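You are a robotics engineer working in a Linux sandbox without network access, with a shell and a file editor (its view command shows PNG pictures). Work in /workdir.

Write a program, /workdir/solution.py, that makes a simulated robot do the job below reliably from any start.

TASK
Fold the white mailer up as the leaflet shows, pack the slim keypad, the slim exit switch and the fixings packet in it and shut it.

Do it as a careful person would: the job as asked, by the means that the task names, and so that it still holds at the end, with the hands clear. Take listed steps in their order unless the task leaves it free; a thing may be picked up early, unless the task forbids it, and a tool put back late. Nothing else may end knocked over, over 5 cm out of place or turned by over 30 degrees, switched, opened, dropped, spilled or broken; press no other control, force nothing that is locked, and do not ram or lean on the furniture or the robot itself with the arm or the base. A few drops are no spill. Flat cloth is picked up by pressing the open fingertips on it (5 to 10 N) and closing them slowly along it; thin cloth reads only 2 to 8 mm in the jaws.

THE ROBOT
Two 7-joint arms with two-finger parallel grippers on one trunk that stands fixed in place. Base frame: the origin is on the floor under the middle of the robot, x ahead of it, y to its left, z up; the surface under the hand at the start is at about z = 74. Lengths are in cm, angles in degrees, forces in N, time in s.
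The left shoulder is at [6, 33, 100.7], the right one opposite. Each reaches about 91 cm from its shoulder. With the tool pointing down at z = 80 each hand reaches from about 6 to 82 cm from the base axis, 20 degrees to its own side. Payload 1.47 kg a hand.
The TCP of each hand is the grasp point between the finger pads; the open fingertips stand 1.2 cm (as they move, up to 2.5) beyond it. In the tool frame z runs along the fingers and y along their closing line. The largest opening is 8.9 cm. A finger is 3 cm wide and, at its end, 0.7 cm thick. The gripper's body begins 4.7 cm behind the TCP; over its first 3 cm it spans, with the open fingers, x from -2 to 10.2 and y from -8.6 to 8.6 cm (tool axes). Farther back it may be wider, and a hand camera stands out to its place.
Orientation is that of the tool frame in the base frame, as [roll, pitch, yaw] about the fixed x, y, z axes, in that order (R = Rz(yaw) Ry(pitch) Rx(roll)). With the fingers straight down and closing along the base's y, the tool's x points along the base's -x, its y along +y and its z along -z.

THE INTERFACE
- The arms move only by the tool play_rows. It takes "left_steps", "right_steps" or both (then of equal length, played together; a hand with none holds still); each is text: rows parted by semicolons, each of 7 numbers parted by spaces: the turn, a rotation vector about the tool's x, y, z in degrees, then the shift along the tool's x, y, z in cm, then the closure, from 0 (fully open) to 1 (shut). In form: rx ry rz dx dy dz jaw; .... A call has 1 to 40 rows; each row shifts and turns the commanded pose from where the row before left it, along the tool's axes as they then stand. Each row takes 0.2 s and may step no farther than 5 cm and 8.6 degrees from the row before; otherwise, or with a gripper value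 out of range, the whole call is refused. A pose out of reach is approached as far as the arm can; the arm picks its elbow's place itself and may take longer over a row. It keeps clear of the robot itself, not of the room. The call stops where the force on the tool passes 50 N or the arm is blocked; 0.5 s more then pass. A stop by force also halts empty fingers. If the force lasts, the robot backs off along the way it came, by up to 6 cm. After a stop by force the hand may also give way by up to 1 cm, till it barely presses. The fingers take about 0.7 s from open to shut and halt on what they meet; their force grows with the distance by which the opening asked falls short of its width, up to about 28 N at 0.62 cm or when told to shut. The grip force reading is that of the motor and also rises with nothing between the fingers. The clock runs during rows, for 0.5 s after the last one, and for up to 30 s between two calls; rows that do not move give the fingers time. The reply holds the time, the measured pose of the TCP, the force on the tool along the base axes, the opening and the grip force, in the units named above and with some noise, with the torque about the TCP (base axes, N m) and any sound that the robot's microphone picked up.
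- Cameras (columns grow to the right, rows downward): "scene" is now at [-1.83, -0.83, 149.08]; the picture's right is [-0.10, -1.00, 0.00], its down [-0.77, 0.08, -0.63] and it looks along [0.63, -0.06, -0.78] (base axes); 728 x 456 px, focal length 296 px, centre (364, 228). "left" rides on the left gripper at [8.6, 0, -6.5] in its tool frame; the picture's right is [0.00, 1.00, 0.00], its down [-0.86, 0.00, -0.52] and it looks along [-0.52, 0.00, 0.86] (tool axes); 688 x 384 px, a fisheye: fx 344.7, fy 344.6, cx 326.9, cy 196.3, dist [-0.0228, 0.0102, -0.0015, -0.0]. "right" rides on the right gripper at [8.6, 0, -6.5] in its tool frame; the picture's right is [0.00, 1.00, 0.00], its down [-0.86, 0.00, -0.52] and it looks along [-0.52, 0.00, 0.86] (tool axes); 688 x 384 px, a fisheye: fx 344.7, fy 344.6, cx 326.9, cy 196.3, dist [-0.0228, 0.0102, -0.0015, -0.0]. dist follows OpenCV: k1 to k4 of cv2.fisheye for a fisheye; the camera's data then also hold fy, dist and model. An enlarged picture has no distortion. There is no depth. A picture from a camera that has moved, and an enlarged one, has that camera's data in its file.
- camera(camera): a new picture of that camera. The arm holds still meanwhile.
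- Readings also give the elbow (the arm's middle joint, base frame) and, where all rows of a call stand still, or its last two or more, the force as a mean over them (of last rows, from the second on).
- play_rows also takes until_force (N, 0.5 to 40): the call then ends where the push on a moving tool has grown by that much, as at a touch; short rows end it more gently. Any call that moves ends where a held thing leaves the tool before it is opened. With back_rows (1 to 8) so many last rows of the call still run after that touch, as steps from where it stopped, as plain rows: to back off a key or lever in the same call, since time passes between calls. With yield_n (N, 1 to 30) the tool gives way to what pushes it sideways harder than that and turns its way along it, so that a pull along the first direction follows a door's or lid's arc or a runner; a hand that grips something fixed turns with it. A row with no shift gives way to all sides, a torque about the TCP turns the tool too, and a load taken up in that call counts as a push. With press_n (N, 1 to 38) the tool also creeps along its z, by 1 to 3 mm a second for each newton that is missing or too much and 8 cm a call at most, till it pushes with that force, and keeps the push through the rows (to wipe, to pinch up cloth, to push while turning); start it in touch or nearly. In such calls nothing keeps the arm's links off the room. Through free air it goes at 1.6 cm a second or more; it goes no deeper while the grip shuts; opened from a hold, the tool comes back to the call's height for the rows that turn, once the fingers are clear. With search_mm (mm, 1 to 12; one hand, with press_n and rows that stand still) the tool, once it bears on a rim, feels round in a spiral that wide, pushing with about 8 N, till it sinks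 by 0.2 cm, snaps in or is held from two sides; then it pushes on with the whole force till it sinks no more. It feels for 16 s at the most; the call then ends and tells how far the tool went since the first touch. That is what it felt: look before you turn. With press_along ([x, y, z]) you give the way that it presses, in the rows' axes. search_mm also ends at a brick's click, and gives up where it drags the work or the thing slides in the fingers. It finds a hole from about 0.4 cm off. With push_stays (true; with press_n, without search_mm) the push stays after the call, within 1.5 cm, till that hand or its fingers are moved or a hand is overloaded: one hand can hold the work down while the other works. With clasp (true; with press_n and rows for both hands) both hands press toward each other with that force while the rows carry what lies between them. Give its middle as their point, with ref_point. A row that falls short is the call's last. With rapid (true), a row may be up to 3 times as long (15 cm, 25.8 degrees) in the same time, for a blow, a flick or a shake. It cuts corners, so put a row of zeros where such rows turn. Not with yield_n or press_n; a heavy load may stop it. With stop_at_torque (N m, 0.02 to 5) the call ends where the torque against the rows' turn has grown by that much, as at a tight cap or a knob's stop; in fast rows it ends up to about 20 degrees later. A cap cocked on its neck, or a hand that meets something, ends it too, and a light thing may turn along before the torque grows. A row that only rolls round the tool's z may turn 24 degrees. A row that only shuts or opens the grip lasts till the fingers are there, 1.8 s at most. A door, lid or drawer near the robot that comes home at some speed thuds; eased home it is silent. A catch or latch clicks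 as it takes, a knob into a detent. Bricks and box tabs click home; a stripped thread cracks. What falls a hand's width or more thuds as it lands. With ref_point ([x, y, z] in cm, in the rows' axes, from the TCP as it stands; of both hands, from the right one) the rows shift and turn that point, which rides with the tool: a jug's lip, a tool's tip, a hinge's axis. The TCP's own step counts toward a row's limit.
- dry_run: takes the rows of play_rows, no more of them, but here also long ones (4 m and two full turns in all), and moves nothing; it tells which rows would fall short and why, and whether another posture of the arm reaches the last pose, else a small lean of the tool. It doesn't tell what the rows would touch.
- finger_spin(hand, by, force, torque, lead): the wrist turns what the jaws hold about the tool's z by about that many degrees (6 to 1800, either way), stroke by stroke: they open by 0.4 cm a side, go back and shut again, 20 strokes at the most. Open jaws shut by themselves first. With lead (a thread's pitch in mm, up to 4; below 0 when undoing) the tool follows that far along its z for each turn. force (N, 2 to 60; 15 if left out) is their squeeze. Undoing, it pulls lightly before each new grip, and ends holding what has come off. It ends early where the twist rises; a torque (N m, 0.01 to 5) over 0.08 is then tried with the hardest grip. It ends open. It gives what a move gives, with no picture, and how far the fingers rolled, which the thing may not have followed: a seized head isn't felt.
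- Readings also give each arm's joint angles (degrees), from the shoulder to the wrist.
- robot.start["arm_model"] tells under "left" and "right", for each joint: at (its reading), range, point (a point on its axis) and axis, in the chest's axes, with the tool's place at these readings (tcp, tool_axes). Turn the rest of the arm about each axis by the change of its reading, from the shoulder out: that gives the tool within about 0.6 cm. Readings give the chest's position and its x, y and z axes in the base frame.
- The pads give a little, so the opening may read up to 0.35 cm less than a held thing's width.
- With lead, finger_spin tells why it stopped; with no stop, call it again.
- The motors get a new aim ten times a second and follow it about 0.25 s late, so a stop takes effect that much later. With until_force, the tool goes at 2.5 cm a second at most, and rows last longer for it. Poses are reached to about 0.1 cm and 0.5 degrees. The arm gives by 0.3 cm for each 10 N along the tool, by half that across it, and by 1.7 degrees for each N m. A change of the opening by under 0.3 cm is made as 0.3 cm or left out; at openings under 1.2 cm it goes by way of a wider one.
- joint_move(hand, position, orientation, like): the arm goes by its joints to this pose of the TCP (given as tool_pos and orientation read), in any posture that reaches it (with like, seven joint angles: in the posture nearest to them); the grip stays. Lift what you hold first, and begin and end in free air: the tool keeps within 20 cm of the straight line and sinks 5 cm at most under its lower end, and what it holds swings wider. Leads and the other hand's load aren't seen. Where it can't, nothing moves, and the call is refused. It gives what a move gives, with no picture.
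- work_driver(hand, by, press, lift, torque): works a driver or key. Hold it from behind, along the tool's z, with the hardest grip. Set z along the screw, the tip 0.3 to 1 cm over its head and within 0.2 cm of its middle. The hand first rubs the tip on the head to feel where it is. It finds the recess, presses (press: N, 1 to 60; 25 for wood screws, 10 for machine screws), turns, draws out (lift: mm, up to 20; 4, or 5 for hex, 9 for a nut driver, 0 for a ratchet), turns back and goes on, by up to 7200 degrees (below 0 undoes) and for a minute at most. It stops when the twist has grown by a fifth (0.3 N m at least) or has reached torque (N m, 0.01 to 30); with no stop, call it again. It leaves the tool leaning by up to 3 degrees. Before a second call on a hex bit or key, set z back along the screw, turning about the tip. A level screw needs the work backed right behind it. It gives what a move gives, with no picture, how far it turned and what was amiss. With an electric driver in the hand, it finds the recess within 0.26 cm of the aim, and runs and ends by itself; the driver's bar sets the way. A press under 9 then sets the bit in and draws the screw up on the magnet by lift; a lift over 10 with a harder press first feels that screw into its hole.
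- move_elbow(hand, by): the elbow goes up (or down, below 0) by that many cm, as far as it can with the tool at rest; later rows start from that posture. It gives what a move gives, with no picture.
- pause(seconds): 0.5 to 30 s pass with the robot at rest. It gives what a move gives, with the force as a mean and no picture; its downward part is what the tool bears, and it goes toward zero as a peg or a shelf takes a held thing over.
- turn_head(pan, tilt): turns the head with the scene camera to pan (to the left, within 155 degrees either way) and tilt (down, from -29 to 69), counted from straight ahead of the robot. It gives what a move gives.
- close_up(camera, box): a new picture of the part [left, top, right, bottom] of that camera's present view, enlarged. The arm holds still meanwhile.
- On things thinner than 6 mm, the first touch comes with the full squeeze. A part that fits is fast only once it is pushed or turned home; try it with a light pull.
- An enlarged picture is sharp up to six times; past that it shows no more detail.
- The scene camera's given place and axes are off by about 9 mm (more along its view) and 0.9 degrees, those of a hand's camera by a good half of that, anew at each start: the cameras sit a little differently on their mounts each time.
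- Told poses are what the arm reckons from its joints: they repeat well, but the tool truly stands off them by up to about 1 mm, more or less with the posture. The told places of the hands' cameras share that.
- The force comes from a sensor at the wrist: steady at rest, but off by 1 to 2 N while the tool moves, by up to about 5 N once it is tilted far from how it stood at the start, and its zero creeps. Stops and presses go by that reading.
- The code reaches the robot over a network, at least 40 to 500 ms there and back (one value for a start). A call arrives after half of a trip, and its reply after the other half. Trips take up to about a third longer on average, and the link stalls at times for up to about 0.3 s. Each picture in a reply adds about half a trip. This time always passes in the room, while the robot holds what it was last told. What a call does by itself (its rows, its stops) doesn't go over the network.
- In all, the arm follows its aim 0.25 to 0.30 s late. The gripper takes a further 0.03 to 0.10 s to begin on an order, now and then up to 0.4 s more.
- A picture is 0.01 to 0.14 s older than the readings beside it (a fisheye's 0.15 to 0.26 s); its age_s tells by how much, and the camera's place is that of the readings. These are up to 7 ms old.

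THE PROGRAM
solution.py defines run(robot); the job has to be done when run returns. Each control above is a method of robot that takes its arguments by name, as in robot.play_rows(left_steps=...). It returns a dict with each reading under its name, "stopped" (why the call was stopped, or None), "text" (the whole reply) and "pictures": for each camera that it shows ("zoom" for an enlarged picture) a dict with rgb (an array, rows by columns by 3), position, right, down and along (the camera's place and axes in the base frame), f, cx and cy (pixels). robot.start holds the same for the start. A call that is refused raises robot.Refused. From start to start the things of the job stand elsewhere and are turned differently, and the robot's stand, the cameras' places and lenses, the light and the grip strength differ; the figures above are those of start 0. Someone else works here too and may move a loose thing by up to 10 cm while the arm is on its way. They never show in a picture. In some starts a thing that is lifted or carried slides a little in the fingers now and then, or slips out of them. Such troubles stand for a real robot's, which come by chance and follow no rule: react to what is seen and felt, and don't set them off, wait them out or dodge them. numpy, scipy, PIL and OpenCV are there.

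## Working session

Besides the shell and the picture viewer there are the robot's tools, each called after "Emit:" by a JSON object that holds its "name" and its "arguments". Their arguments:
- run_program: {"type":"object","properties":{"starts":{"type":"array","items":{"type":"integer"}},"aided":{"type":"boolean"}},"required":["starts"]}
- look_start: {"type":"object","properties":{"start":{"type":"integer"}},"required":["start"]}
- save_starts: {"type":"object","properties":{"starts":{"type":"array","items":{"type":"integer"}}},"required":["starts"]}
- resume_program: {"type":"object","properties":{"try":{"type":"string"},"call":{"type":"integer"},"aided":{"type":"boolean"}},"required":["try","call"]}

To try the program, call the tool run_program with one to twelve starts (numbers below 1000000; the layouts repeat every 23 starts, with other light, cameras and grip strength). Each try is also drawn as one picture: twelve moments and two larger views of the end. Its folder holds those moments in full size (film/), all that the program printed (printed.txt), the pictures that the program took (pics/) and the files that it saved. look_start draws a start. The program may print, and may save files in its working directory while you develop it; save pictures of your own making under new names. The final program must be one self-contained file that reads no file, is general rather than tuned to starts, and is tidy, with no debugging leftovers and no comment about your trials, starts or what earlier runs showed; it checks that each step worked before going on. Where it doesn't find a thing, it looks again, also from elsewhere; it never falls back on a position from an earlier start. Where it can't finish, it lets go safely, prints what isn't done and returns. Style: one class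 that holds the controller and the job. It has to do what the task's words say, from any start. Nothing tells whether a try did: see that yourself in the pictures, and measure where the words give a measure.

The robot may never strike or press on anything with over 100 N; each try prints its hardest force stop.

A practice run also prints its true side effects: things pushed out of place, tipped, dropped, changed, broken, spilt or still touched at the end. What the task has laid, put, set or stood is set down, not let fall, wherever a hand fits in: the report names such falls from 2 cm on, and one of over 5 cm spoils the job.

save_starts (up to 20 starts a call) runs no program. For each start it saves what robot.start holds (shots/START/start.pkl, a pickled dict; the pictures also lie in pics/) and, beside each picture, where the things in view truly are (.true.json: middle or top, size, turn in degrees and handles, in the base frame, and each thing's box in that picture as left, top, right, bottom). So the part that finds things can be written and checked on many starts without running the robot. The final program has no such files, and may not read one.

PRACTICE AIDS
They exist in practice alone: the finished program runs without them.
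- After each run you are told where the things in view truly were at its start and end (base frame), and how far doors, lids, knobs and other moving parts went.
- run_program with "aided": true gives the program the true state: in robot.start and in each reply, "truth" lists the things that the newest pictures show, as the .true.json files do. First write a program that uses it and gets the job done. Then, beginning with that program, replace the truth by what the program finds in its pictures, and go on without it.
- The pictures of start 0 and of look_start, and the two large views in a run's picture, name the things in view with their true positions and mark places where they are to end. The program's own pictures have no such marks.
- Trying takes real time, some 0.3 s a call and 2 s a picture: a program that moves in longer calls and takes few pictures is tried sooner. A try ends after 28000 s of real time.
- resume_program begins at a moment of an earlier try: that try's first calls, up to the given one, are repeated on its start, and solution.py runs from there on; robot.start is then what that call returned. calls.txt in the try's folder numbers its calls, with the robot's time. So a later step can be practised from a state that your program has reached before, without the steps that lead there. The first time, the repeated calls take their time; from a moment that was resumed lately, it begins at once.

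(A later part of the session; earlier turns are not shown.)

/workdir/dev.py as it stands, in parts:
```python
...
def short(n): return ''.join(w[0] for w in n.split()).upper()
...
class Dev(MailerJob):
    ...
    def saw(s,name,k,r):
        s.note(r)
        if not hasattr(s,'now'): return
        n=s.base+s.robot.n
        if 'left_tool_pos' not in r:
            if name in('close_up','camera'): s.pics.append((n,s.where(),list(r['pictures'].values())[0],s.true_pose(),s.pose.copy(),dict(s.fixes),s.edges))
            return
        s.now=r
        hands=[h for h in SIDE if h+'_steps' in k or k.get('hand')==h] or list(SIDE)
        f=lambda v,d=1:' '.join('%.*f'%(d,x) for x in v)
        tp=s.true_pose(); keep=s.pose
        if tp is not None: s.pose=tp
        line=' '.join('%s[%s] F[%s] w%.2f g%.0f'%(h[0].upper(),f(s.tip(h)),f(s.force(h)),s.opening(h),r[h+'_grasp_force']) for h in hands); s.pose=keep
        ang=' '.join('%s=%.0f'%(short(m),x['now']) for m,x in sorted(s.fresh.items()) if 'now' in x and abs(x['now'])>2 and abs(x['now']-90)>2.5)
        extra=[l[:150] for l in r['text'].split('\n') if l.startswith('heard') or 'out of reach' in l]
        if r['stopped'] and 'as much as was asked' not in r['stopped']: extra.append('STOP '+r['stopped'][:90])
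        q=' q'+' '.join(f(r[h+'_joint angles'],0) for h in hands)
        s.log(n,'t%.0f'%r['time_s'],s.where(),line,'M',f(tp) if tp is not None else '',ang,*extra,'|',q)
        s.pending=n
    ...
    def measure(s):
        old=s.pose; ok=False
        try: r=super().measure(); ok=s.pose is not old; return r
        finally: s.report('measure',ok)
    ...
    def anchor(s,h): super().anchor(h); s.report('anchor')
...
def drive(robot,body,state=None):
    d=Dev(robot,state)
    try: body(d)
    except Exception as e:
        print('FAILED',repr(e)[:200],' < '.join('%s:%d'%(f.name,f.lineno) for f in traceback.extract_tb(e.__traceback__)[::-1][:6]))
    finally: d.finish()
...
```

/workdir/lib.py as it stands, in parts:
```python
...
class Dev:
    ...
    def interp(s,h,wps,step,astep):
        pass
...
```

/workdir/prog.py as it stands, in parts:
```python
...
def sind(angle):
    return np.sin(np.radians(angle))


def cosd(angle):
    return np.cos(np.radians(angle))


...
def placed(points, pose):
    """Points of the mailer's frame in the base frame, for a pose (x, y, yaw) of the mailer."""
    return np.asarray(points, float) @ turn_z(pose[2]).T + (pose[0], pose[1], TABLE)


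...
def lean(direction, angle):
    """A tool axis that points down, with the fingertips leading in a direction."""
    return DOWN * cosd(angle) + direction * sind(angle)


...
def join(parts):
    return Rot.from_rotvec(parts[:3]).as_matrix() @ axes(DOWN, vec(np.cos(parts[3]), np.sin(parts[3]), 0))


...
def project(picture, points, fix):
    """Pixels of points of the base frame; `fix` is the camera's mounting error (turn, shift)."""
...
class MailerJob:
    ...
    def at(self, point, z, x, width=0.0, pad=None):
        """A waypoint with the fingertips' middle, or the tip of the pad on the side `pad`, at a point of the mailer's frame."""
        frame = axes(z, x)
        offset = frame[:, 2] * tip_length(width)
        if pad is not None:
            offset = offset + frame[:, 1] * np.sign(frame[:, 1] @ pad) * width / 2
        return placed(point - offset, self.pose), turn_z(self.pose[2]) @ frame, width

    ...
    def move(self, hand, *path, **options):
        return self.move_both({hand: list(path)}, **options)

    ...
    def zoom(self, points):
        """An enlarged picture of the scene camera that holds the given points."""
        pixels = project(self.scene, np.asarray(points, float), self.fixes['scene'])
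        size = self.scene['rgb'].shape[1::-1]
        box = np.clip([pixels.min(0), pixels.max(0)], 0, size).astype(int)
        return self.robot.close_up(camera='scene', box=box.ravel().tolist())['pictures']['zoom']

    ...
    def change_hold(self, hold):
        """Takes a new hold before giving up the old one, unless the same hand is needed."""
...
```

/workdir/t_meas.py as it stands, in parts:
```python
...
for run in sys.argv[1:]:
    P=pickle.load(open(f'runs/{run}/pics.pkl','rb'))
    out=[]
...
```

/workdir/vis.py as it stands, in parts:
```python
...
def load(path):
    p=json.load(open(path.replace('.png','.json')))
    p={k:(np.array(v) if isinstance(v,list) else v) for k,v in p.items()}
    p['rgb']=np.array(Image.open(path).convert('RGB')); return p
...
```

View /workdir/pics/s.png

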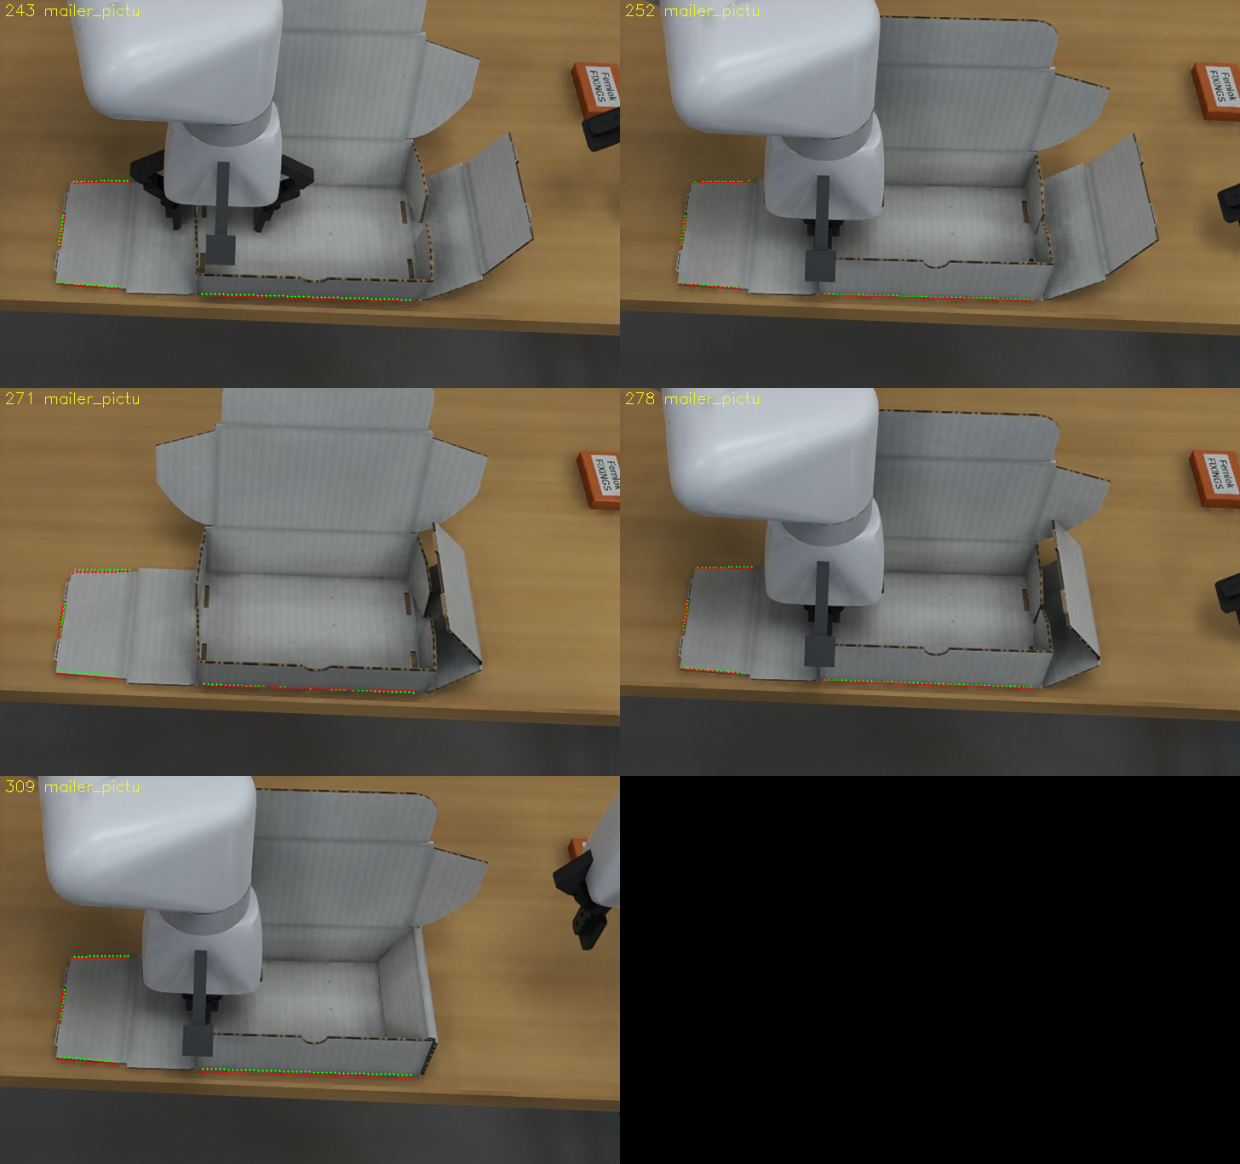

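```bash
cd /workdir; cut -d'|' -f1 runs/042_start5/log.txt | grep -nE 'roll|clamp|hold_wall|raise_side|fold_ear' | cut -c1-210 | head -90; grep -n "def clamp_ears" -A14 prog_v1.py; grep -n "def fold_ear" -A32 prog_v1.py; grep -n "def roll_side" -A40 prog_v1.py
```

```text
140:   SEE fold_ears/fold_ear:698 measure  err u -0.02 v 0.14 yaw -0.5
141:154 t387 fold_ears/fold_ear:701 L[-14.2 10.0 1.6] F[-0.4 -0.1 -0.1] w0.00 g23 M 44.1 -6.1 -90.5 BW=79 
142:155 t393 fold_ears/fold_ear:705 L[-6.5 2.3 1.7] F[-0.9 -0.6 -0.1] w0.00 g22 M 44.1 -6.1 -90.5 BW=74 FW=76 LBE=144 
143:156 t402 fold_ear/wait:300 L[-6.6 2.3 1.7] F[-1.0 -0.5 -0.1] w0.00 g23 R[8.5 2.2 0.2] F[2.6 -4.4 35.2] w7.52 g18 M 44.1 -6.1 -90.5 BW=74 FW=76 LBE=144 
144:157 t404 fold_ears/fold_ear:707 L[-6.5 -0.6 1.7] F[-0.4 -0.0 -0.5] w0.00 g23 M 44.1 -6.1 -90.5 BW=74 FW=76 LBE=85 
145:158 t406 fold_ears/fold_ear:708 L[-7.5 -0.5 9.6] F[-0.5 -0.3 -0.2] w0.00 g23 M 44.1 -6.1 -90.0 BW=74 FW=76 LBE=85 
146:   SEE fold_ears/fold_ear:698 measure  err u 0.03 v 0.08 yaw -0.7
147:160 t410 fold_ear/transfer:395 L[-13.7 -9.6 1.6] F[-0.4 -0.2 -0.5] w0.00 g22 M 44.1 -6.1 -90.5 BW=74 FW=76 
148:161 t415 fold_ears/fold_ear:705 L[-6.5 -1.8 1.6] F[-0.9 0.1 0.2] w0.00 g22 M 44.1 -6.1 -90.5 BW=74 FW=73 LBE=85 LFE=143 
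149:162 t424 fold_ear/wait:300 L[-6.5 -1.8 1.6] F[-0.7 0.3 0.2] w0.00 g23 R[8.5 2.2 0.2] F[2.4 -4.8 36.4] w7.52 g19 M 44.1 -6.1 -90.5 BW=74 FW=73 LBE=85 LFE=142 
150:163 t426 fold_ears/fold_ear:707 L[-6.6 0.9 1.6] F[-0.5 -0.4 -0.3] w0.00 g23 M 44.1 -6.1 -90.5 BW=74 FW=73 LBE=84 LFE=84 
151:164 t427 fold_ears/fold_ear:708 L[-7.5 1.0 9.7] F[-0.5 0.0 -0.6] w0.00 g23 M 44.1 -6.1 -90.0 BW=74 FW=73 LBE=84 LFE=84 
155:   SEE fold_ears/hold:622 measure  err u 0.03 v 0.09 yaw -0.2
156:169 t434 fold_ears:844 R[9.2 0.8 1.9] F[-0.3 -0.0 -0.1] w6.99 g0 M 44.1 -6.1 -90.4 BW=74 LBE=84 LFE=84 STOP stopped in row 2 (right hand): the held thing left the tool; the commanded pose is now the 
157:170 t437 fold_ears:844 R[19.9 -3.0 10.0] F[-0.3 0.3 -0.1] w0.00 g21 M 44.2 -6.1 -90.5 BW=74 FW=73 LBE=84 LFE=84 
158:   SEE fold_ears/fold_ear:698 measure  err u 0.03 v -0.01 yaw -0.2
159:172 t441 fold_ears/fold_ear:701 R[14.4 9.7 1.6] F[-0.7 0.6 -0.3] w0.00 g21 M 44.2 -6.1 -90.5 BW=74 LBE=84 LFE=84 
160:173 t447 fold_ears/fold_ear:705 R[6.5 2.0 1.7] F[0.3 -0.2 -0.2] w0.00 g21 M 44.2 -6.1 -90.5 BW=75 FW=73 LBE=84 LFE=84 RBE=143 
161:174 t456 fold_ear/wait:300 L[-9.2 0.1 0.2] F[-6.1 -8.1 32.0] w5.27 g11 R[6.6 2.0 1.6] F[-0.2 0.1 -0.1] w0.00 g21 M 44.2 -6.1 -90.4 BW=75 FW=73 LBE=84 LFE=84 RBE=142 
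162:175 t458 fold_ears/fold_ear:707 R[6.6 -0.9 1.6] F[-0.4 0.7 -0.2] w0.00 g20 M 44.2 -6.1 -90.4 BW=74 FW=73 LBE=84 LFE=84 RBE=84 
163:176 t459 fold_ears/fold_ear:708 R[7.5 -0.9 9.6] F[-0.4 0.3 0.0] w0.00 g20 M 44.2 -6.1 -90.4 BW=74 FW=73 LBE=84 LFE=84 RBE=84 
164:   SEE fold_ears/fold_ear:698 measure  err u 0.06 v 0.04 yaw -0.2
165:178 t462 fold_ear/transfer:395 R[13.6 -9.6 1.7] F[-0.5 0.4 -0.1] w0.00 g21 M 44.2 -6.1 -90.3 BW=74 FW=73 LBE=84 LFE=84 
166:179 t467 fold_ears/fold_ear:705 R[6.6 -2.1 1.5] F[-0.5 0.9 -0.1] w0.00 g21 M 44.3 -6.1 -90.2 BW=74 FW=73 LBE=84 LFE=84 RBE=84 RFE=144 
167:180 t476 fold_ear/wait:300 L[-9.2 0.1 0.3] F[-5.4 -7.1 31.4] w5.27 g10 R[6.7 -2.1 1.5] F[-0.4 0.7 0.0] w0.00 g21 M 44.3 -6.1 -90.2 BW=74 FW=73 LBE=84 LFE=84 RBE=84 RFE=144 
168:181 t478 fold_ears/fold_ear:707 R[6.5 0.7 1.5] F[-0.7 0.4 -0.1] w0.00 g20 M 44.3 -6.2 -90.3 BW=74 FW=73 LBE=84 LFE=84 RBE=83 RFE=85 
169:182 t479 fold_ears/fold_ear:708 R[7.6 0.7 9.5] F[-0.4 0.4 -0.5] w0.00 g21 M 44.3 -6.2 -90.0 BW=74 FW=73 LBE=84 LFE=84 RBE=83 RFE=85 
170:   SEE fold_sides/raise_side:721 measure  err u 0.01 v -0.00 yaw -0.5
177:190 t496 raise_side/lift_edge:639 R[18.4 -0.1 3.6] F[-0.4 0.3 -0.2] w8.88 g0 M 44.3 -6.2 -90.3 BW=74 LBE=84 LFE=84 RBE=83 RFE=85 RIW=15 
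178:191 t499 fold_sides/raise_side:723 R[21.1 -0.0 4.2] F[-0.8 0.9 -0.4] w8.88 g0 M 44.3 -6.2 -90.3 BW=74 FW=73 LBE=84 LFE=84 RBE=83 RIW=15 
179:192 t501 fold_sides/raise_side:724 R[17.6 -0.1 4.1] F[-0.6 0.5 -0.9] w8.88 g0 M 44.3 -6.2 -90.3 BW=74 LBE=84 LFE=84 RBE=83 RFE=85 RIW=17 ROW=3 
180:193 t506 fold_sides/raise_side:725 R[7.2 -0.0 13.0] F[0.1 0.8 0.5] w8.88 g0 M 44.3 -6.2 -90.3 LBE=84 LFE=84 RBE=87 RFE=87 RIW=24 ROW=82 RWT=7 
181:194 t512 raise_side/wait:300 L[-9.3 0.1 0.2] F[-5.2 -6.0 31.1] w5.25 g10 R[7.3 -0.0 13.0] F[0.1 0.3 0.1] w8.88 g0 M 44.3 -6.2 -90.2 LBE=84 LFE=84 RBE=87 RFE=87 RIW=23 ROW=82 RWT=6 
182:195 t515 fold_sides/raise_side:727 R[22.1 -0.1 9.4] F[-1.3 0.4 -0.5] w8.88 g0 M 44.3 -6.2 -90.3 BW=74 FW=73 LBE=84 LFE=84 RIW=17 ROW=45 
183:196 t516 fold_sides/clamp_ears:733 L[-9.4 0.1 0.3] F[0.6 0.8 2.5] w4.91 g1 M 44.3 -6.1 -90.4 BW=74 FW=73 LBE=84 LFE=84 RIW=17 ROW=44 STOP stopped in row 2 (left hand): the held thing left the tool; the comm
184:197 t518 fold_sides/clamp_ears:734 L[-10.1 0.1 1.6] F[-0.2 0.0 -0.3] w0.32 g25 M 44.3 -6.3 -90.0 BW=74 FW=73 RIW=16 ROW=44 
185:198 t519 clamp_ears/touch:371 L[-10.0 0.1 1.6] F[-0.9 -0.3 0.4] w0.32 g25 M 44.3 -6.2 -90.0 BW=74 FW=73 RIW=16 ROW=44 
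186:199 t522 clamp_ears/press:378 L[-9.9 0.1 0.3] F[-7.9 -7.1 25.2] w0.32 g25 M 44.3 -6.2 -90.2 FW=86 RIW=16 ROW=43 
189:201 t524 fold_sides/roll_side:754 R[18.1 0.1 5.5] F[-0.9 0.5 -0.6] w2.79 g0 M 44.3 -6.2 -90.3 RBE=85 RFE=85 RIW=16 ROW=46 
190:202 t526 fold_sides/roll_side:755 R[12.4 0.0 6.7] F[-0.1 0.7 -1.0] w2.75 g0 M 44.3 -6.2 -90.4 RIW=16 ROW=84 
191:203 t534 fold_sides/roll_side:756 R[8.6 0.1 3.8] F[-1.0 0.2 1.1] w4.41 g0 M 44.3 -6.2 -90.2 RIW=29 RWT=98 
192:204 t536 fold_sides/roll_side:757 R[8.5 0.1 0.7] F[-2.0 0.6 0.3] w4.16 g1 M 44.3 -6.2 -90.5 FW=86 RIW=49 RWT=98 
193:205 t540 fold_sides/roll_side:758 R[9.9 0.1 0.6] F[-0.3 0.2 -0.2] w1.32 g0 M 44.3 -6.3 -90.4 RIW=100 RWT=80 STOP stopped in row 13 (right hand): the held thing left the tool; the commanded pose is now th 
194:206 t543 fold_sides/roll_side:759 R[10.0 0.1 0.6] F[-0.0 1.2 1.7] w0.92 g28 M 44.3 -6.3 -90.6 RIW=99 RWT=81 heard: click, click 
195:207 t548 fold_sides/roll_side:760 R[10.0 0.1 7.1] F[-0.4 0.1 -0.3] w0.00 g20 M 44.3 -6.3 -90.6 RIW=98 RWT=82 
196:208 t550 roll_side/touch:371 R[10.0 0.2 6.5] F[-0.2 0.1 0.2] w0.00 g19 M 44.3 -6.3 -90.6 RIW=97 RWT=82 
197:209 t552 roll_side/press:378 R[9.9 0.1 6.4] F[1.7 -3.3 13.0] w0.00 g22 M 44.3 -6.3 -90.6 RIW=94 RWT=85 
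198:210 t554 roll_side/press:378 R[9.9 0.2 6.3] F[4.2 -7.1 25.2] w0.00 g22 M 44.3 -6.3 -90.6 RIW=87 RWT=93 
199:211 t555 fold_sides/roll_side:764 R[10.1 0.2 7.3] F[-0.3 -0.1 -0.4] w0.00 g20 M 44.3 -6.3 -90.6 RIW=87 RWT=93 
200:212 t557 fold_sides/hold_wall:770 R[10.0 -0.0 0.8] F[-0.6 -0.0 -0.5] w3.99 g0 M 44.3 -6.3 -90.6 RIW=87 RWT=93 
201:213 t558 fold_sides/hold_wall:771 R[10.0 0.3 0.9] F[-0.2 1.2 -0.2] w0.92 g21 M 44.3 -6.3 -90.7 RWT=93 
202:214 t559 hold_wall/touch:371 R[10.0 0.2 0.9] F[-0.0 0.6 -0.2] w0.92 g21 M 44.3 -6.3 -90.7 RWT=93 
203:215 t561 hold_wall/press:378 R[10.0 0.3 0.7] F[7.3 -6.4 23.9] w0.92 g21 M 44.3 -6.3 -90.7 RWT=93 
205:   SEE fold_sides/raise_side:721 measure  err u 0.09 v 0.09 yaw 0.0
212:224 t580 raise_side/lift_edge:639 L[-18.5 -0.0 3.6] F[-0.5 -0.1 -0.4] w8.84 g0 M 44.4 -6.3 -90.8 LBE=85 LFE=84 LIW=12 LWT=6 RWT=93 
213:225 t583 fold_sides/raise_side:723 L[-21.0 0.0 4.1] F[0.1 -0.6 -0.2] w8.84 g0 M 44.4 -6.3 -90.6 FW=87 LIW=12 LWT=6 RWT=93 
214:226 t584 fold_sides/raise_side:724 L[-17.5 0.1 4.1] F[-0.3 -0.3 -0.7] w8.84 g1 M 44.4 -6.2 -90.5 LBE=85 LFE=84 LIW=13 LWT=8 RWT=93 
215:227 t591 fold_sides/raise_side:725 L[-7.0 0.0 12.9] F[-0.5 0.2 0.4] w8.88 g0 M 44.4 -6.2 -90.6 LIW=19 LOW=84 LWT=13 RWT=93 
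216:228 t596 raise_side/wait:300 L[-7.0 -0.0 12.9] F[-0.9 -0.0 -0.2] w8.88 g1 R[10.0 0.4 0.3] F[6.8 -3.9 27.4] w0.92 g21 M 44.4 -6.2 -90.6 LIW=18 LOW=84 LWT=12 RWT=93 
217:229 t600 fold_sides/raise_side:727 L[-21.9 0.1 9.3] F[-0.1 -0.3 -0.4] w8.84 g0 M 44.4 -6.2 -90.5 FW=87 LIW=13 LOW=46 LWT=8 RWT=93 
219:230 t602 fold_sides/roll_side:754 L[-17.9 0.1 5.5] F[-0.4 -0.7 -0.6] w2.75 g0 M 44.4 -6.2 -90.5 LBE=85 LFE=84 LIW=13 LOW=46 LWT=8 RWT=93 
220:231 t604 fold_sides/roll_side:755 L[-12.2 0.0 6.7] F[-1.3 -0.1 -0.3] w2.75 g0 M 44.4 -6.2 -90.6 LIW=13 LOW=84 LWT=8 RWT=93 
221:232 t611 fold_sides/roll_side:756 L[-8.4 -0.0 3.9] F[0.1 -0.6 1.3] w4.28 g1 M 44.4 -6.2 -90.6 LIW=26 LWT=99 RWT=93 
222:233 t614 fold_sides/roll_side:757 L[-8.4 0.1 0.7] F[-1.9 0.4 0.1] w4.24 g2 M 44.4 -6.2 -90.6 LIW=47 LWT=99 RWT=93 
223:234 t618 fold_sides/roll_side:758 L[-9.8 0.0 0.7] F[-3.5 0.4 1.8] w1.51 g6 M 44.4 -6.2 -90.6 LIW=103 LWT=71 RWT=93 
224:235 t621 fold_sides/roll_side:759 L[-10.1 0.0 0.7] F[-4.3 -0.3 4.6] w0.92 g28 M 44.4 -6.2 -90.6 LIW=104 LWT=76 RWT=93 
225:236 t626 fold_sides/roll_side:760 L[-9.8 -0.1 7.0] F[-0.1 -0.3 -0.3] w0.00 g23 M 44.4 -6.2 -90.6 LIW=100 LWT=79 RWT=93 
226:237 t628 roll_side/touch:371 L[-9.8 -0.1 6.5] F[-0.1 -0.3 -0.4] w0.00 g23 M 44.4 -6.2 -90.6 LIW=97 LWT=82 RWT=93 heard: click, click 
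227:238 t629 roll_side/press:378 L[-9.6 -0.1 6.4] F[-3.0 -4.4 10.7] w0.00 g22 M 44.4 -6.1 -90.6 LIW=94 LWT=85 RWT=93 
228:239 t631 roll_side/press:378 L[-9.6 -0.0 6.3] F[-6.8 -8.7 25.4] w0.00 g22 M 44.4 -6.1 -90.6 LIW=86 LWT=94 RWT=93 
229:240 t632 fold_sides/roll_side:764 L[-9.8 -0.0 7.2] F[-0.2 -0.0 -0.6] w0.00 g23 M 44.4 -6.1 -90.6 LIW=86 LWT=93 RWT=93 
729:    def clamp_ears(self, hand):
730-        """Pinches both ears of a side and draws them down, which squares the front and back walls and holds the box."""
731-        def spot(width):
732-            return self.at((10 * SIDE[hand], 0, 1.6), DOWN, -V, width)
733-        self.shift(hand, 2 * Z, step=1.5)
734-        self.move(hand, spot(4), spot(2), *[spot(0)] * 4)
735-        self.touch(hand, force=8)
736-        self.press(hand, 25, rows=10, push_stays=True)
737-
738-    def roll_side(self, hand):
739-        """Rolls a standing side over the ears, squeezes it flat and presses its tabs into the base."""
740-        out = U * SIDE[hand]
741-
742-        def lead(u, height, tilt=45, width=2.8):
743-            return self.at(out * u + Z * height, lean(-out, tilt), -V, width, -out)
683:    def fold_ear(self, hand, end):
684-        """Sweeps in the ear of the back wall (end +1) or of the front wall (end -1) on the hand's side."""
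685-        out = U * SIDE[hand]
686-
687-        def spot(angle, gap=0.0):
688-            radial, push = out * cosd(angle) - V * end * sind(angle), -out * sind(angle) - V * end * cosd(angle)
689-            if end > 0:
690-                outward = np.interp(angle, (0, 25, 60, 90, 140), (50, 48, 28, 16, 14))
691-                forward = np.interp(angle, (0, 25, 60, 150), (-3, 0, 14, 18))
692-            else:
693-                outward = np.interp(angle, (0, 60, 100, 150), (0, 14, 16, 14))
694-                forward = np.interp(angle, (0, 60, 130), (12, 5, -9))
695-            radius = np.interp(angle, (0, 60, 90, 135), (4.3 if end > 0 else 3.6, 3.6, 4.2, 5.3))
696-            z = unit(DOWN - out * np.tan(np.radians(outward)) + V * np.tan(np.radians(forward)))
697-            return self.pushing(out * 10 + vec(0, 6.3 * end, 1.6) + radial * radius, push, z, gap)
698-        self.measure()
699-        start = spot(0, 1.8)
700-        if end > 0:
701-            self.move(hand, self.at(out * 20 + (0, -3, 10), lean(-out, 30), -V), self.moved(start, out * 5 + (0, -3, 3)),
702-                      self.moved(start, out * 5 + 2 * Z), start)
703-        else:
704-            self.transfer({hand: start}, 8)
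705-        self.move(hand, *[spot(angle) for angle in (*range(0, 121, 15), 133, 145)], step=0.7, turn=4)
706-        self.wait(8)
707-        self.shift(hand, -2.8 * end * V, step=0.5)
708-        self.shift(hand, out + 8 * Z)
709-
710-    def pushing(self, point, direction, z, gap=0.0):
711-        """A waypoint with the side of the shut fingertips against a point of a panel."""
712-        frame = axes(z, -V)
713-        return self.at(point - direction * (1.5 * abs(frame[:, 0] @ direction) + 0.55 * abs(frame[:, 1] @ direction) + 0.1 + gap), z, -V)
714-
715-    def raise_side(self, hand):
--
840:    def fold_ears(self):
841-        self.fold_ear('left', 1)
842-        self.fold_ear('left', -1)
843-        self.hold('left', (-9.5, 0), DOWN, -V, 5, height=8)
844-        self.move('right', self.here('right', 2 * Z), self.at((10, 0, 10), DOWN, -V, 7), self.at((20, -3, 10), DOWN, -V))
845-        self.fold_ear('right', 1)
846-        self.fold_ear('right', -1)
847-
848-    def fold_sides(self):
849-        self.raise_side('right')
850-        self.edges = np.r_[SIDE_EDGES[SIDE_EDGES[:, 0, 0] < 0], FOOT_EDGES]
851-        self.clamp_ears('left')
852-        self.measure()
853-        self.anchor('left')
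854-        self.roll_side('right')
855-        self.hold_wall('right')
856-        self.let_go('left')
857-        self.raise_side('left')
858-        self.anchor('right')
859-        self.roll_side('left')
860-        self.let_go('right')
861-        self.edges = np.r_[RIM_EDGES, FOOT_EDGES]
862-
863-    def pack_all(self):
864-        self.aside('left', 'right')
865-        self.measure()
866-        self.pack('keypad', -3.3)
867-        self.spread(self.pack('exit switch', 3.3))
868-        self.pack('fixings packet', 0)
869-
870-    def close(self):
871-        self.aside('left', 'right')
872-        self.measure()
738:    def roll_side(self, hand):
739-        """Rolls a standing side over the ears, squeezes it flat and presses its tabs into the base."""
740-        out = U * SIDE[hand]
741-
742-        def lead(u, height, tilt=45, width=2.8):
743-            return self.at(out * u + Z * height, lean(-out, tilt), -V, width, -out)
744-
745-        def roll(angle):
746-            radius, tilt = np.interp(angle, (0, 100, 122), (1.55, 2.55, 4.7)), np.interp(angle, (70, 122), (45, 0))
747-            return lead(10.32 - radius * sind(angle), 6.3 + radius * cosd(angle), tilt, max(2.8, (0.3 + radius * sind(angle)) / cosd(tilt)))
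748-
749-        def pinch(width):
750-            return self.at(out * 10.48 + Z * 0.7, DOWN, -V, width, out)
751-
752-        def astride(height, width):
753-            return self.at(out * 10 + Z * height, DOWN, -V, width)
754-        self.move(hand, lead(24, 6.5), lead(17, 6.5), step=2)
755-        self.move(hand, lead(13, 7.4), lead(11.2, 7.7), step=1)
756-        self.move(hand, *[roll(angle) for angle in (10, 25, 45, 60, 75, 90, 100, 110, 122)], step=0.3, turn=4)
757-        self.move(hand, pinch(4.2), step=0.4)
758-        self.move(hand, *[pinch(width) for width in np.linspace(4.2, 1.3, 11)], pinch(1.3), pinch(1.3))
759-        self.move(hand, *[astride(0.6, 0.85)] * 6, *[astride(0.6, 0.3)] * 6)
760-        self.move(hand, *[astride(0.6, 1.1)] * 6, *[astride(0.6, 1.5)] * 6, *[astride(1, 4)] * 3, astride(9, 4), astride(9, 0), astride(7.2, 0))
761-        self.touch(hand, force=4)
762-        self.press(hand, 12, rows=6)
763-        self.press(hand, 25, rows=6)
764-        self.shift(hand, 2 * Z)
765-
766-    def hold_wall(self, hand):
767-        """Grips a finished side wall and presses the box down by it."""
768-        def spot(height, width):
769-            return self.at((10 * SIDE[hand], 0, height), DOWN, -V, width)
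770-        self.move(hand, spot(8.5, 4), spot(3, 4), spot(0.9, 4), step=2)
771-        self.move(hand, spot(0.9, 2), *[spot(0.9, 0.3)] * 3)
772-        self.touch(hand)
773-        self.press(hand, 28, push_stays=True)
774-
775-    def let_go(self, hand):
776-        self.move(hand, *[self.here(hand, 0.5 * Z, 4)] * 3, self.at((10 * SIDE[hand], 0, 9), DOWN, -V, 4))
777-
778-    def hold_rim(self, hand):
```

```bash
cd /workdir; cut -d'|' -f1 runs/043_start1/log.txt | sed -n '/STEP folding the right back/,/RETREAT/p' | cut -c1-220; python3 - <<'E'
import pickle,numpy as np,cv2
from prog import *
ims=[]
for run,calls in (('043_start1',(243,252)),('042_start5',(183,200))):
    P=pickle.load(open(f'runs/{run}/pics.pkl','rb'))
    print([p[0] for p in P])
    for p in P:
        if p[0] in calls:
            n,where,pic,true,pose,fixes,edges=p
            c=project(pic,placed([(11,0,4)],pose),fixes['scene'])[0].astype(int)
            im=pic['rgb'][max(c[1]-110,0):c[1]+110,c[0]-110:c[0]+110]
            im=cv2.resize(im,(600,600),interpolation=cv2.INTER_CUBIC); cv2.putText(im,run+' %d'%n,(5,20),0,0.7,(255,255,0),2); ims.append(im)
while len(ims)<4: ims.append(ims[0]*0)
cv2.imwrite('pics/s.png',np.vstack([np.hstack(ims[:2]),np.hstack(ims[2:4])])[...,::-1])
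E
```

```text
STEP folding the right back ear @ 200
201 t521 hold_flat/transfer:434 L[-8.4 1.8 8.0] F[0.8 0.4 0.2] w7.00 g0 M 43.8 -7.9 -89.4 BW=75 LBE=84 LFE=86 
   SEE hold_base/hold_flat:709 measure  err u 0.13 v -0.15 yaw -0.1
203 t524 hold_flat/transfer:434 L[-8.4 1.8 1.0] F[0.7 0.4 0.2] w7.00 g0 M 43.8 -7.9 -89.3 BW=75 LBE=84 LFE=86 
204 t525 hold_flat/touch:410 L[-8.4 1.8 0.3] F[0.6 0.5 0.4] w7.00 g0 M 43.8 -7.9 -89.4 BW=75 LBE=84 LFE=86 
205 t527 hold_flat/press:417 L[-8.2 1.9 0.2] F[-7.1 -7.1 30.7] w7.45 g14 M 43.8 -7.9 -89.4 BW=75 FW=77 LBE=84 LFE=86 
206 t529 change_hold/back_off:753 R[8.8 1.2 2.8] F[0.6 0.5 -0.1] w6.92 g0 M 43.8 -7.9 -89.4 BW=75 FW=77 LBE=84 LFE=86 STOP stopped in row 6 (right hand): the held thing left the tool; the commanded pose is now the 
207 t531 change_hold/back_off:753 R[8.6 1.9 9.9] F[0.3 0.6 0.2] w6.92 g0 M 43.8 -7.9 -89.6 BW=75 FW=77 LBE=84 LFE=86 
208 t533 fold_ear:841 R[20.2 -3.3 10.0] F[0.2 1.0 -0.3] w0.00 g22 M 43.8 -7.9 -89.4 BW=75 FW=77 LBE=84 LFE=86 
   SEE fold_ear:842 measure  err u 0.14 v -0.14 yaw -0.0
210 t536 fold_ear:845 R[14.4 9.7 1.6] F[0.2 1.5 -0.3] w0.00 g22 M 43.8 -7.9 -89.4 BW=75 FW=77 LBE=84 LFE=86 
211 t542 fold_ear:848 R[6.5 1.9 1.7] F[0.6 0.6 0.3] w0.00 g22 M 43.8 -8.0 -89.3 BW=77 FW=77 LBE=84 LFE=86 RBE=142 
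212 t550 fold_ear/wait:339 L[-8.2 1.9 0.2] F[-7.1 -7.4 35.6] w7.57 g17 R[6.5 1.8 1.7] F[0.8 1.0 0.0] w0.00 g22 M 43.8 -8.0 -89.4 BW=77 FW=77 LBE=84 LFE=86 RBE=141 
213 t552 fold_ear:850 R[6.5 -1.0 1.7] F[0.4 1.1 -0.1] w0.00 g21 M 43.8 -8.0 -89.4 BW=77 FW=77 LBE=84 LFE=86 RBE=83 
214 t554 fold_ear:851 R[7.6 -1.1 9.8] F[0.4 1.0 -0.2] w0.00 g22 M 43.8 -8.0 -89.0 BW=77 FW=77 LBE=84 LFE=86 RBE=83 
215 t556 pinch/transfer:434 R[10.0 2.0 8.4] F[-0.2 0.6 0.3] w4.49 g0 M 43.8 -8.0 -89.4 BW=77 FW=77 LBE=84 LFE=86 RBE=83 
216 t558 fold_ear/pinch:722 R[10.0 2.0 4.5] F[0.2 0.8 0.1] w4.49 g0 M 43.9 -8.0 -89.4 BW=77 FW=77 LBE=84 LFE=86 RBE=83 
217 t561 fold_ear/pinch:724 R[10.1 2.0 3.5] F[0.2 1.2 2.2] w0.27 g25 M 43.9 -8.0 -89.4 BW=77 LBE=84 LFE=86 
218 t563 fold_ear/back_off:753 R[10.0 2.1 9.6] F[0.2 0.8 0.0] w4.49 g0 M 43.8 -8.0 -89.4 BW=76 FW=77 LBE=84 LFE=86 RBE=83 
STEP folding the right front ear @ 218
   SEE fold_ear:842 measure  err u 0.11 v -0.09 yaw -0.1
220 t566 fold_ear/transfer:434 R[13.8 -9.7 1.6] F[0.1 0.7 0.1] w0.00 g23 M 43.8 -8.0 -89.5 BW=76 FW=77 LBE=84 LFE=86 
221 t572 fold_ear:848 R[6.5 -2.2 1.7] F[0.5 1.4 0.1] w0.00 g23 M 43.9 -8.1 -89.2 BW=76 FW=78 LBE=84 LFE=86 RBE=83 RFE=145 
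222 t580 fold_ear/wait:339 L[-8.3 1.9 0.2] F[-6.8 -6.4 35.9] w7.57 g18 R[6.5 -2.2 1.6] F[0.5 1.5 0.1] w0.00 g23 M 43.9 -8.1 -89.2 BW=76 FW=77 LBE=84 LFE=86 RBE=83 RFE=146 
223 t582 fold_ear:850 R[6.5 0.5 1.6] F[0.2 0.9 0.0] w0.00 g22 M 44.0 -8.1 -89.2 BW=76 FW=77 LBE=84 LFE=86 RBE=83 RFE=86 
224 t584 fold_ear:851 R[7.6 0.5 9.7] F[0.2 1.2 0.0] w0.00 g22 M 44.0 -8.1 -89.0 BW=76 FW=77 LBE=84 LFE=86 RBE=83 RFE=86 
225 t586 pinch/transfer:434 R[9.9 -2.5 8.5] F[0.4 0.8 0.2] w4.49 g0 M 44.0 -8.1 -89.4 BW=76 FW=77 LBE=84 LFE=86 RBE=83 RFE=86 
226 t589 fold_ear/pinch:722 R[10.1 -2.6 4.4] F[0.3 0.7 0.1] w4.49 g0 M 44.0 -8.1 -89.2 BW=76 FW=77 LBE=84 LFE=86 RBE=83 RFE=86 
227 t591 fold_ear/pinch:724 R[10.1 -2.5 3.5] F[3.2 0.7 2.4] w0.32 g25 M 44.0 -8.1 -89.2 BW=76 FW=77 LBE=84 LFE=86 RBE=83 
228 t593 fold_ear/back_off:753 R[9.9 -2.5 9.7] F[0.0 0.8 0.1] w4.49 g0 M 44.0 -8.1 -89.4 BW=76 FW=77 LBE=84 LFE=86 RBE=83 RFE=86 
STEP raising the right side @ 228
   SEE raise_side:867 measure  err u 0.10 v -0.17 yaw 0.1
230 t596 lift_edge/transfer:434 R[19.6 -0.1 0.8] F[0.0 0.9 0.3] w8.87 g0 M 44.0 -8.1 -89.3 BW=76 FW=77 LBE=84 LFE=86 RBE=83 RFE=86 
231 t598 lift_edge/touch:410 R[19.6 -0.1 0.3] F[0.2 0.9 0.1] w8.87 g0 M 44.0 -8.1 -89.3 BW=76 FW=77 LBE=84 LFE=86 RBE=83 RFE=86 
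232 t600 lift_edge/press:417 R[18.5 -0.2 0.2] F[7.4 -0.6 0.9] w8.87 g1 M 44.0 -8.1 -89.3 BW=76 FW=77 LBE=84 LFE=86 RBE=83 RFE=86 
233 t603 lift_edge/swing:759 R[18.2 -0.1 2.5] F[6.2 0.2 1.2] w8.87 g1 M 44.0 -8.1 -89.3 BW=76 FW=77 LBE=84 LFE=86 RBE=83 RFE=86 RIW=9 RWT=9 
234 t606 lift_edge/swing:759 R[16.6 -0.1 4.9] F[4.2 0.4 1.8] w8.87 g1 M 44.0 -8.1 -89.2 BW=76 LBE=84 LFE=86 RBE=83 RFE=86 RIW=24 RWT=23 
235 t610 lift_edge/wait:339 L[-8.3 1.9 0.2] F[-6.7 -6.1 34.9] w7.68 g18 R[16.6 -0.1 4.9] F[4.2 0.4 1.8] w8.87 g0 M 44.0 -8.1 -89.2 BW=76 LBE=84 LFE=86 RBE=83 RFE=86 RIW=24 RWT=23 
236 t611 raise_side/lift_edge:770 R[18.6 -0.1 3.5] F[0.0 0.7 0.0] w8.87 g0 M 44.0 -8.1 -89.3 BW=76 FW=77 LBE=84 LFE=86 RBE=83 RFE=86 RIW=9 RWT=9 
237 t613 raise_side:870 R[21.2 -0.2 4.2] F[0.2 1.1 -0.8] w8.87 g0 M 44.0 -8.1 -89.2 BW=76 FW=77 LBE=84 LFE=86 RBE=83 RIW=9 RWT=9 
238 t615 raise_side:871 R[17.8 -0.1 4.1] F[0.5 1.2 -0.5] w8.87 g0 M 44.0 -8.1 -89.3 BW=76 FW=77 LBE=84 LFE=86 RBE=83 RFE=86 RIW=10 RWT=10 
239 t621 raise_side:872 R[7.3 -0.2 12.9] F[1.3 0.9 0.7] w8.87 g0 M 44.0 -8.1 -89.2 BW=76 LBE=84 LFE=86 RBE=86 RFE=87 RIW=17 ROW=80 RWT=18 
240 t626 raise_side/wait:339 L[-8.3 1.9 0.2] F[-6.6 -5.7 34.8] w7.68 g18 R[7.3 -0.3 13.0] F[1.3 1.8 0.2] w8.87 g0 M 44.0 -8.1 -89.2 BW=76 LBE=84 LFE=86 RBE=87 RFE=87 RIW=16 ROW=82 RWT=16 
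241 t629 raise_side:874 R[22.2 -0.1 9.3] F[0.5 1.3 -0.6] w8.87 g0 M 44.0 -8.1 -89.2 BW=76 FW=77 LBE=84 LFE=86 RIW=10 ROW=44 RWT=10 
242 t630 raise_side:875 R[26.1 3.0 9.4] F[0.0 1.3 -0.7] w8.87 g0 M 44.0 -8.1 -89.2 BW=76 FW=77 LBE=84 LFE=86 RIW=10 RWT=10 
   SEE raise_side:876 measure  err u 0.20 v -0.12 yaw 0.1
   WOOD raise_side:876 1.00
STEP rolling the right side in @ 243
244 t633 change_hold/back_off:753 L[-8.6 1.8 3.4] F[0.6 0.8 -0.1] w6.95 g0 M 44.0 -8.1 -89.2 BW=76 FW=77 LBE=84 LFE=86 RIW=10 RWT=10 STOP stopped in row 6 (left hand): the held thing left the tool; the commanded pose is 
245 t634 change_hold/back_off:753 L[-8.1 1.9 10.0] F[0.6 0.8 -0.2] w6.95 g0 M 44.0 -8.1 -89.3 BW=76 FW=77 LBE=84 LFE=86 RIW=10 RWT=10 
246 t636 pinch/transfer:434 L[-9.8 -0.2 8.5] F[0.9 0.4 0.3] w4.44 g0 M 44.0 -8.1 -89.2 BW=76 FW=77 LBE=84 LFE=86 RIW=10 RWT=10 
247 t639 hold_side/pinch:722 L[-9.8 -0.2 4.5] F[0.8 0.5 0.3] w4.44 g0 M 44.0 -8.1 -89.2 BW=76 FW=77 LBE=84 LFE=86 RIW=10 RWT=10 
248 t642 hold_side/pinch:724 L[-10.0 -0.1 1.7] F[0.5 0.4 2.6] w0.32 g25 M 44.0 -8.3 -89.1 BW=76 FW=77 RIW=10 RWT=10 
249 t644 hold_side/touch:410 L[-9.9 -0.1 1.6] F[0.8 0.7 0.2] w0.32 g25 M 44.0 -8.2 -89.0 BW=77 FW=78 RIW=10 RWT=10 
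250 t646 hold_side/press:417 L[-9.8 -0.0 0.3] F[-8.3 -4.8 26.4] w0.32 g25 M 44.0 -8.3 -89.1 RIW=10 RWT=10 
251 t648 roll_side:895 R[27.0 -0.1 5.5] F[0.5 1.2 -0.2] w2.75 g0 M 44.0 -8.3 -89.1 RIW=10 RWT=10 
   SEE roll_side:896 measure  err u 0.16 v -0.09 yaw 0.1
   SEE roll_side:897 anchor  err u 0.17 v -0.09 yaw 0.1
253 t650 roll_side:899 R[18.2 -0.2 5.5] F[0.5 1.5 -0.4] w2.75 g0 M 44.0 -8.3 -89.1 RBE=87 RIW=10 ROW=44 RWT=10 
254 t652 roll_side:900 R[12.4 -0.0 6.7] F[1.3 1.8 -0.3] w2.75 g0 M 44.0 -8.3 -89.1 RIW=10 ROW=82 RWT=11 
255 t659 roll_side:901 R[8.7 0.0 4.3] F[6.2 -1.5 11.7] w4.79 g8 M 44.0 -8.3 -89.1 RIW=25 RWT=70 
256 t662 roll_side:902 R[9.0 0.0 0.9] F[11.6 1.8 15.1] w4.91 g12 M 44.1 -8.3 -89.2 RIW=64 RWT=70 
257 t666 roll_side:903 R[9.1 0.0 0.8] F[-2.1 5.1 7.9] w4.85 g13 M 44.0 -8.4 -89.6 RIW=65 ROW=87 RWT=77 
RETREAT Setback('the side has not rolled in')
[6, 8, 11, 21, 23, 26, 36, 38, 47, 49, 58, 60, 69, 71, 80, 82, 91, 93, 95, 98, 101, 104, 107, 111, 114, 117, 120, 123, 125, 133, 137, 153, 157, 168, 172, 179, 181, 191, 202, 209, 219, 229, 243, 252, 270, 271, 278, 309, 316, 330, 332, 345, 348, 350, 353, 370, 371, 373, 375, 378, 384, 386, 391, 393, 395, 398, 404, 406, 411, 413, 418, 421, 427, 429, 434, 436, 442, 448, 450, 458, 464, 472]
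[6, 8, 11, 21, 23, 26, 36, 38, 46, 48, 51, 61, 63, 71, 73, 75, 78, 81, 84, 87, 91, 94, 97, 100, 103, 105, 115, 133, 143, 147, 153, 159, 168, 171, 177, 183, 200, 217, 243, 245, 248, 254, 261, 264, 270, 279, 282, 288, 295, 300, 309, 324]
```

View /workdir/pics/s.png

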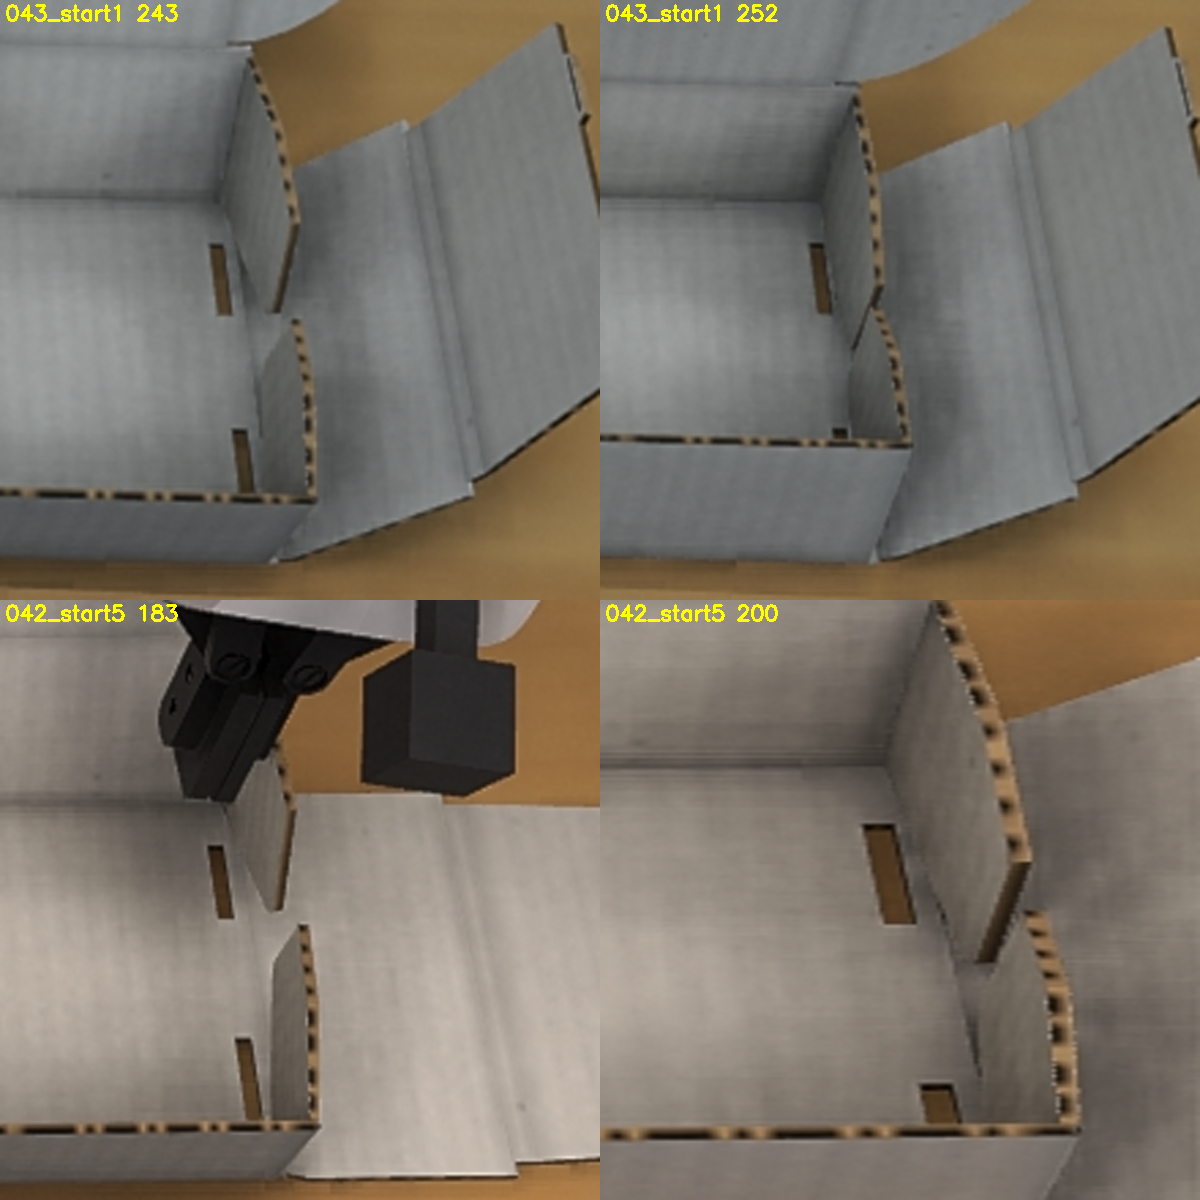

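```bash
cd /workdir; python3 - <<'E'
s=open('dev.py').read()
s=s.replace("""        extra=[l[:150]""","""        if getattr(s,'exact',0): ang=' '.join('%s=%.1f'%(short(m),x['now']) for m,x in sorted(s.fresh.items()) if 'now' in x and abs(x['now'])>0.4)
        extra=[l[:150]""")
open('dev.py','w').write(s)
E
cat > solution.py <<'E'
from dev import *
def body(d):
    d.exact=1
    hand='right'; out=U
    def lead(u, height, tilt=45, width=2.8):
        return d.at(out * u + Z * height, lean(-out, tilt), -V, width, -out)
    def roll(angle):
        radius, tilt = np.interp(angle, (0, 100, 122), (1.55, 2.55, 4.7)), np.interp(angle, (70, 122), (45, 0))
        return lead(10.32 - radius * sind(angle), 6.3 + radius * cosd(angle), tilt, max(2.8, (0.3 + radius * sind(angle)) / cosd(tilt)))
    d.change_hold((d.hold_side,'left'))
    d.move(hand, lead(26, 6.5))
    d.measure(); d.anchor('left')
    d.move(hand, lead(17, 6.5), step=2)
    d.move(hand, lead(13, 7.4), lead(11.2, 7.7), step=1)
    for angle in (10, 25, 45, 60, 75, 90, 100, 110, 122):
        d.move(hand, roll(angle), step=0.3, turn=4)
        if angle in (75,100,122):
            d.zoom(placed([(u,v,z) for u in (3,14) for v in (-8,8) for z in (0,9)],d.pose))
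            d.robot.camera(camera='left')
def run(robot):
    drive(robot,body,('043_start1',243))
E
```

```text
(no output)
```

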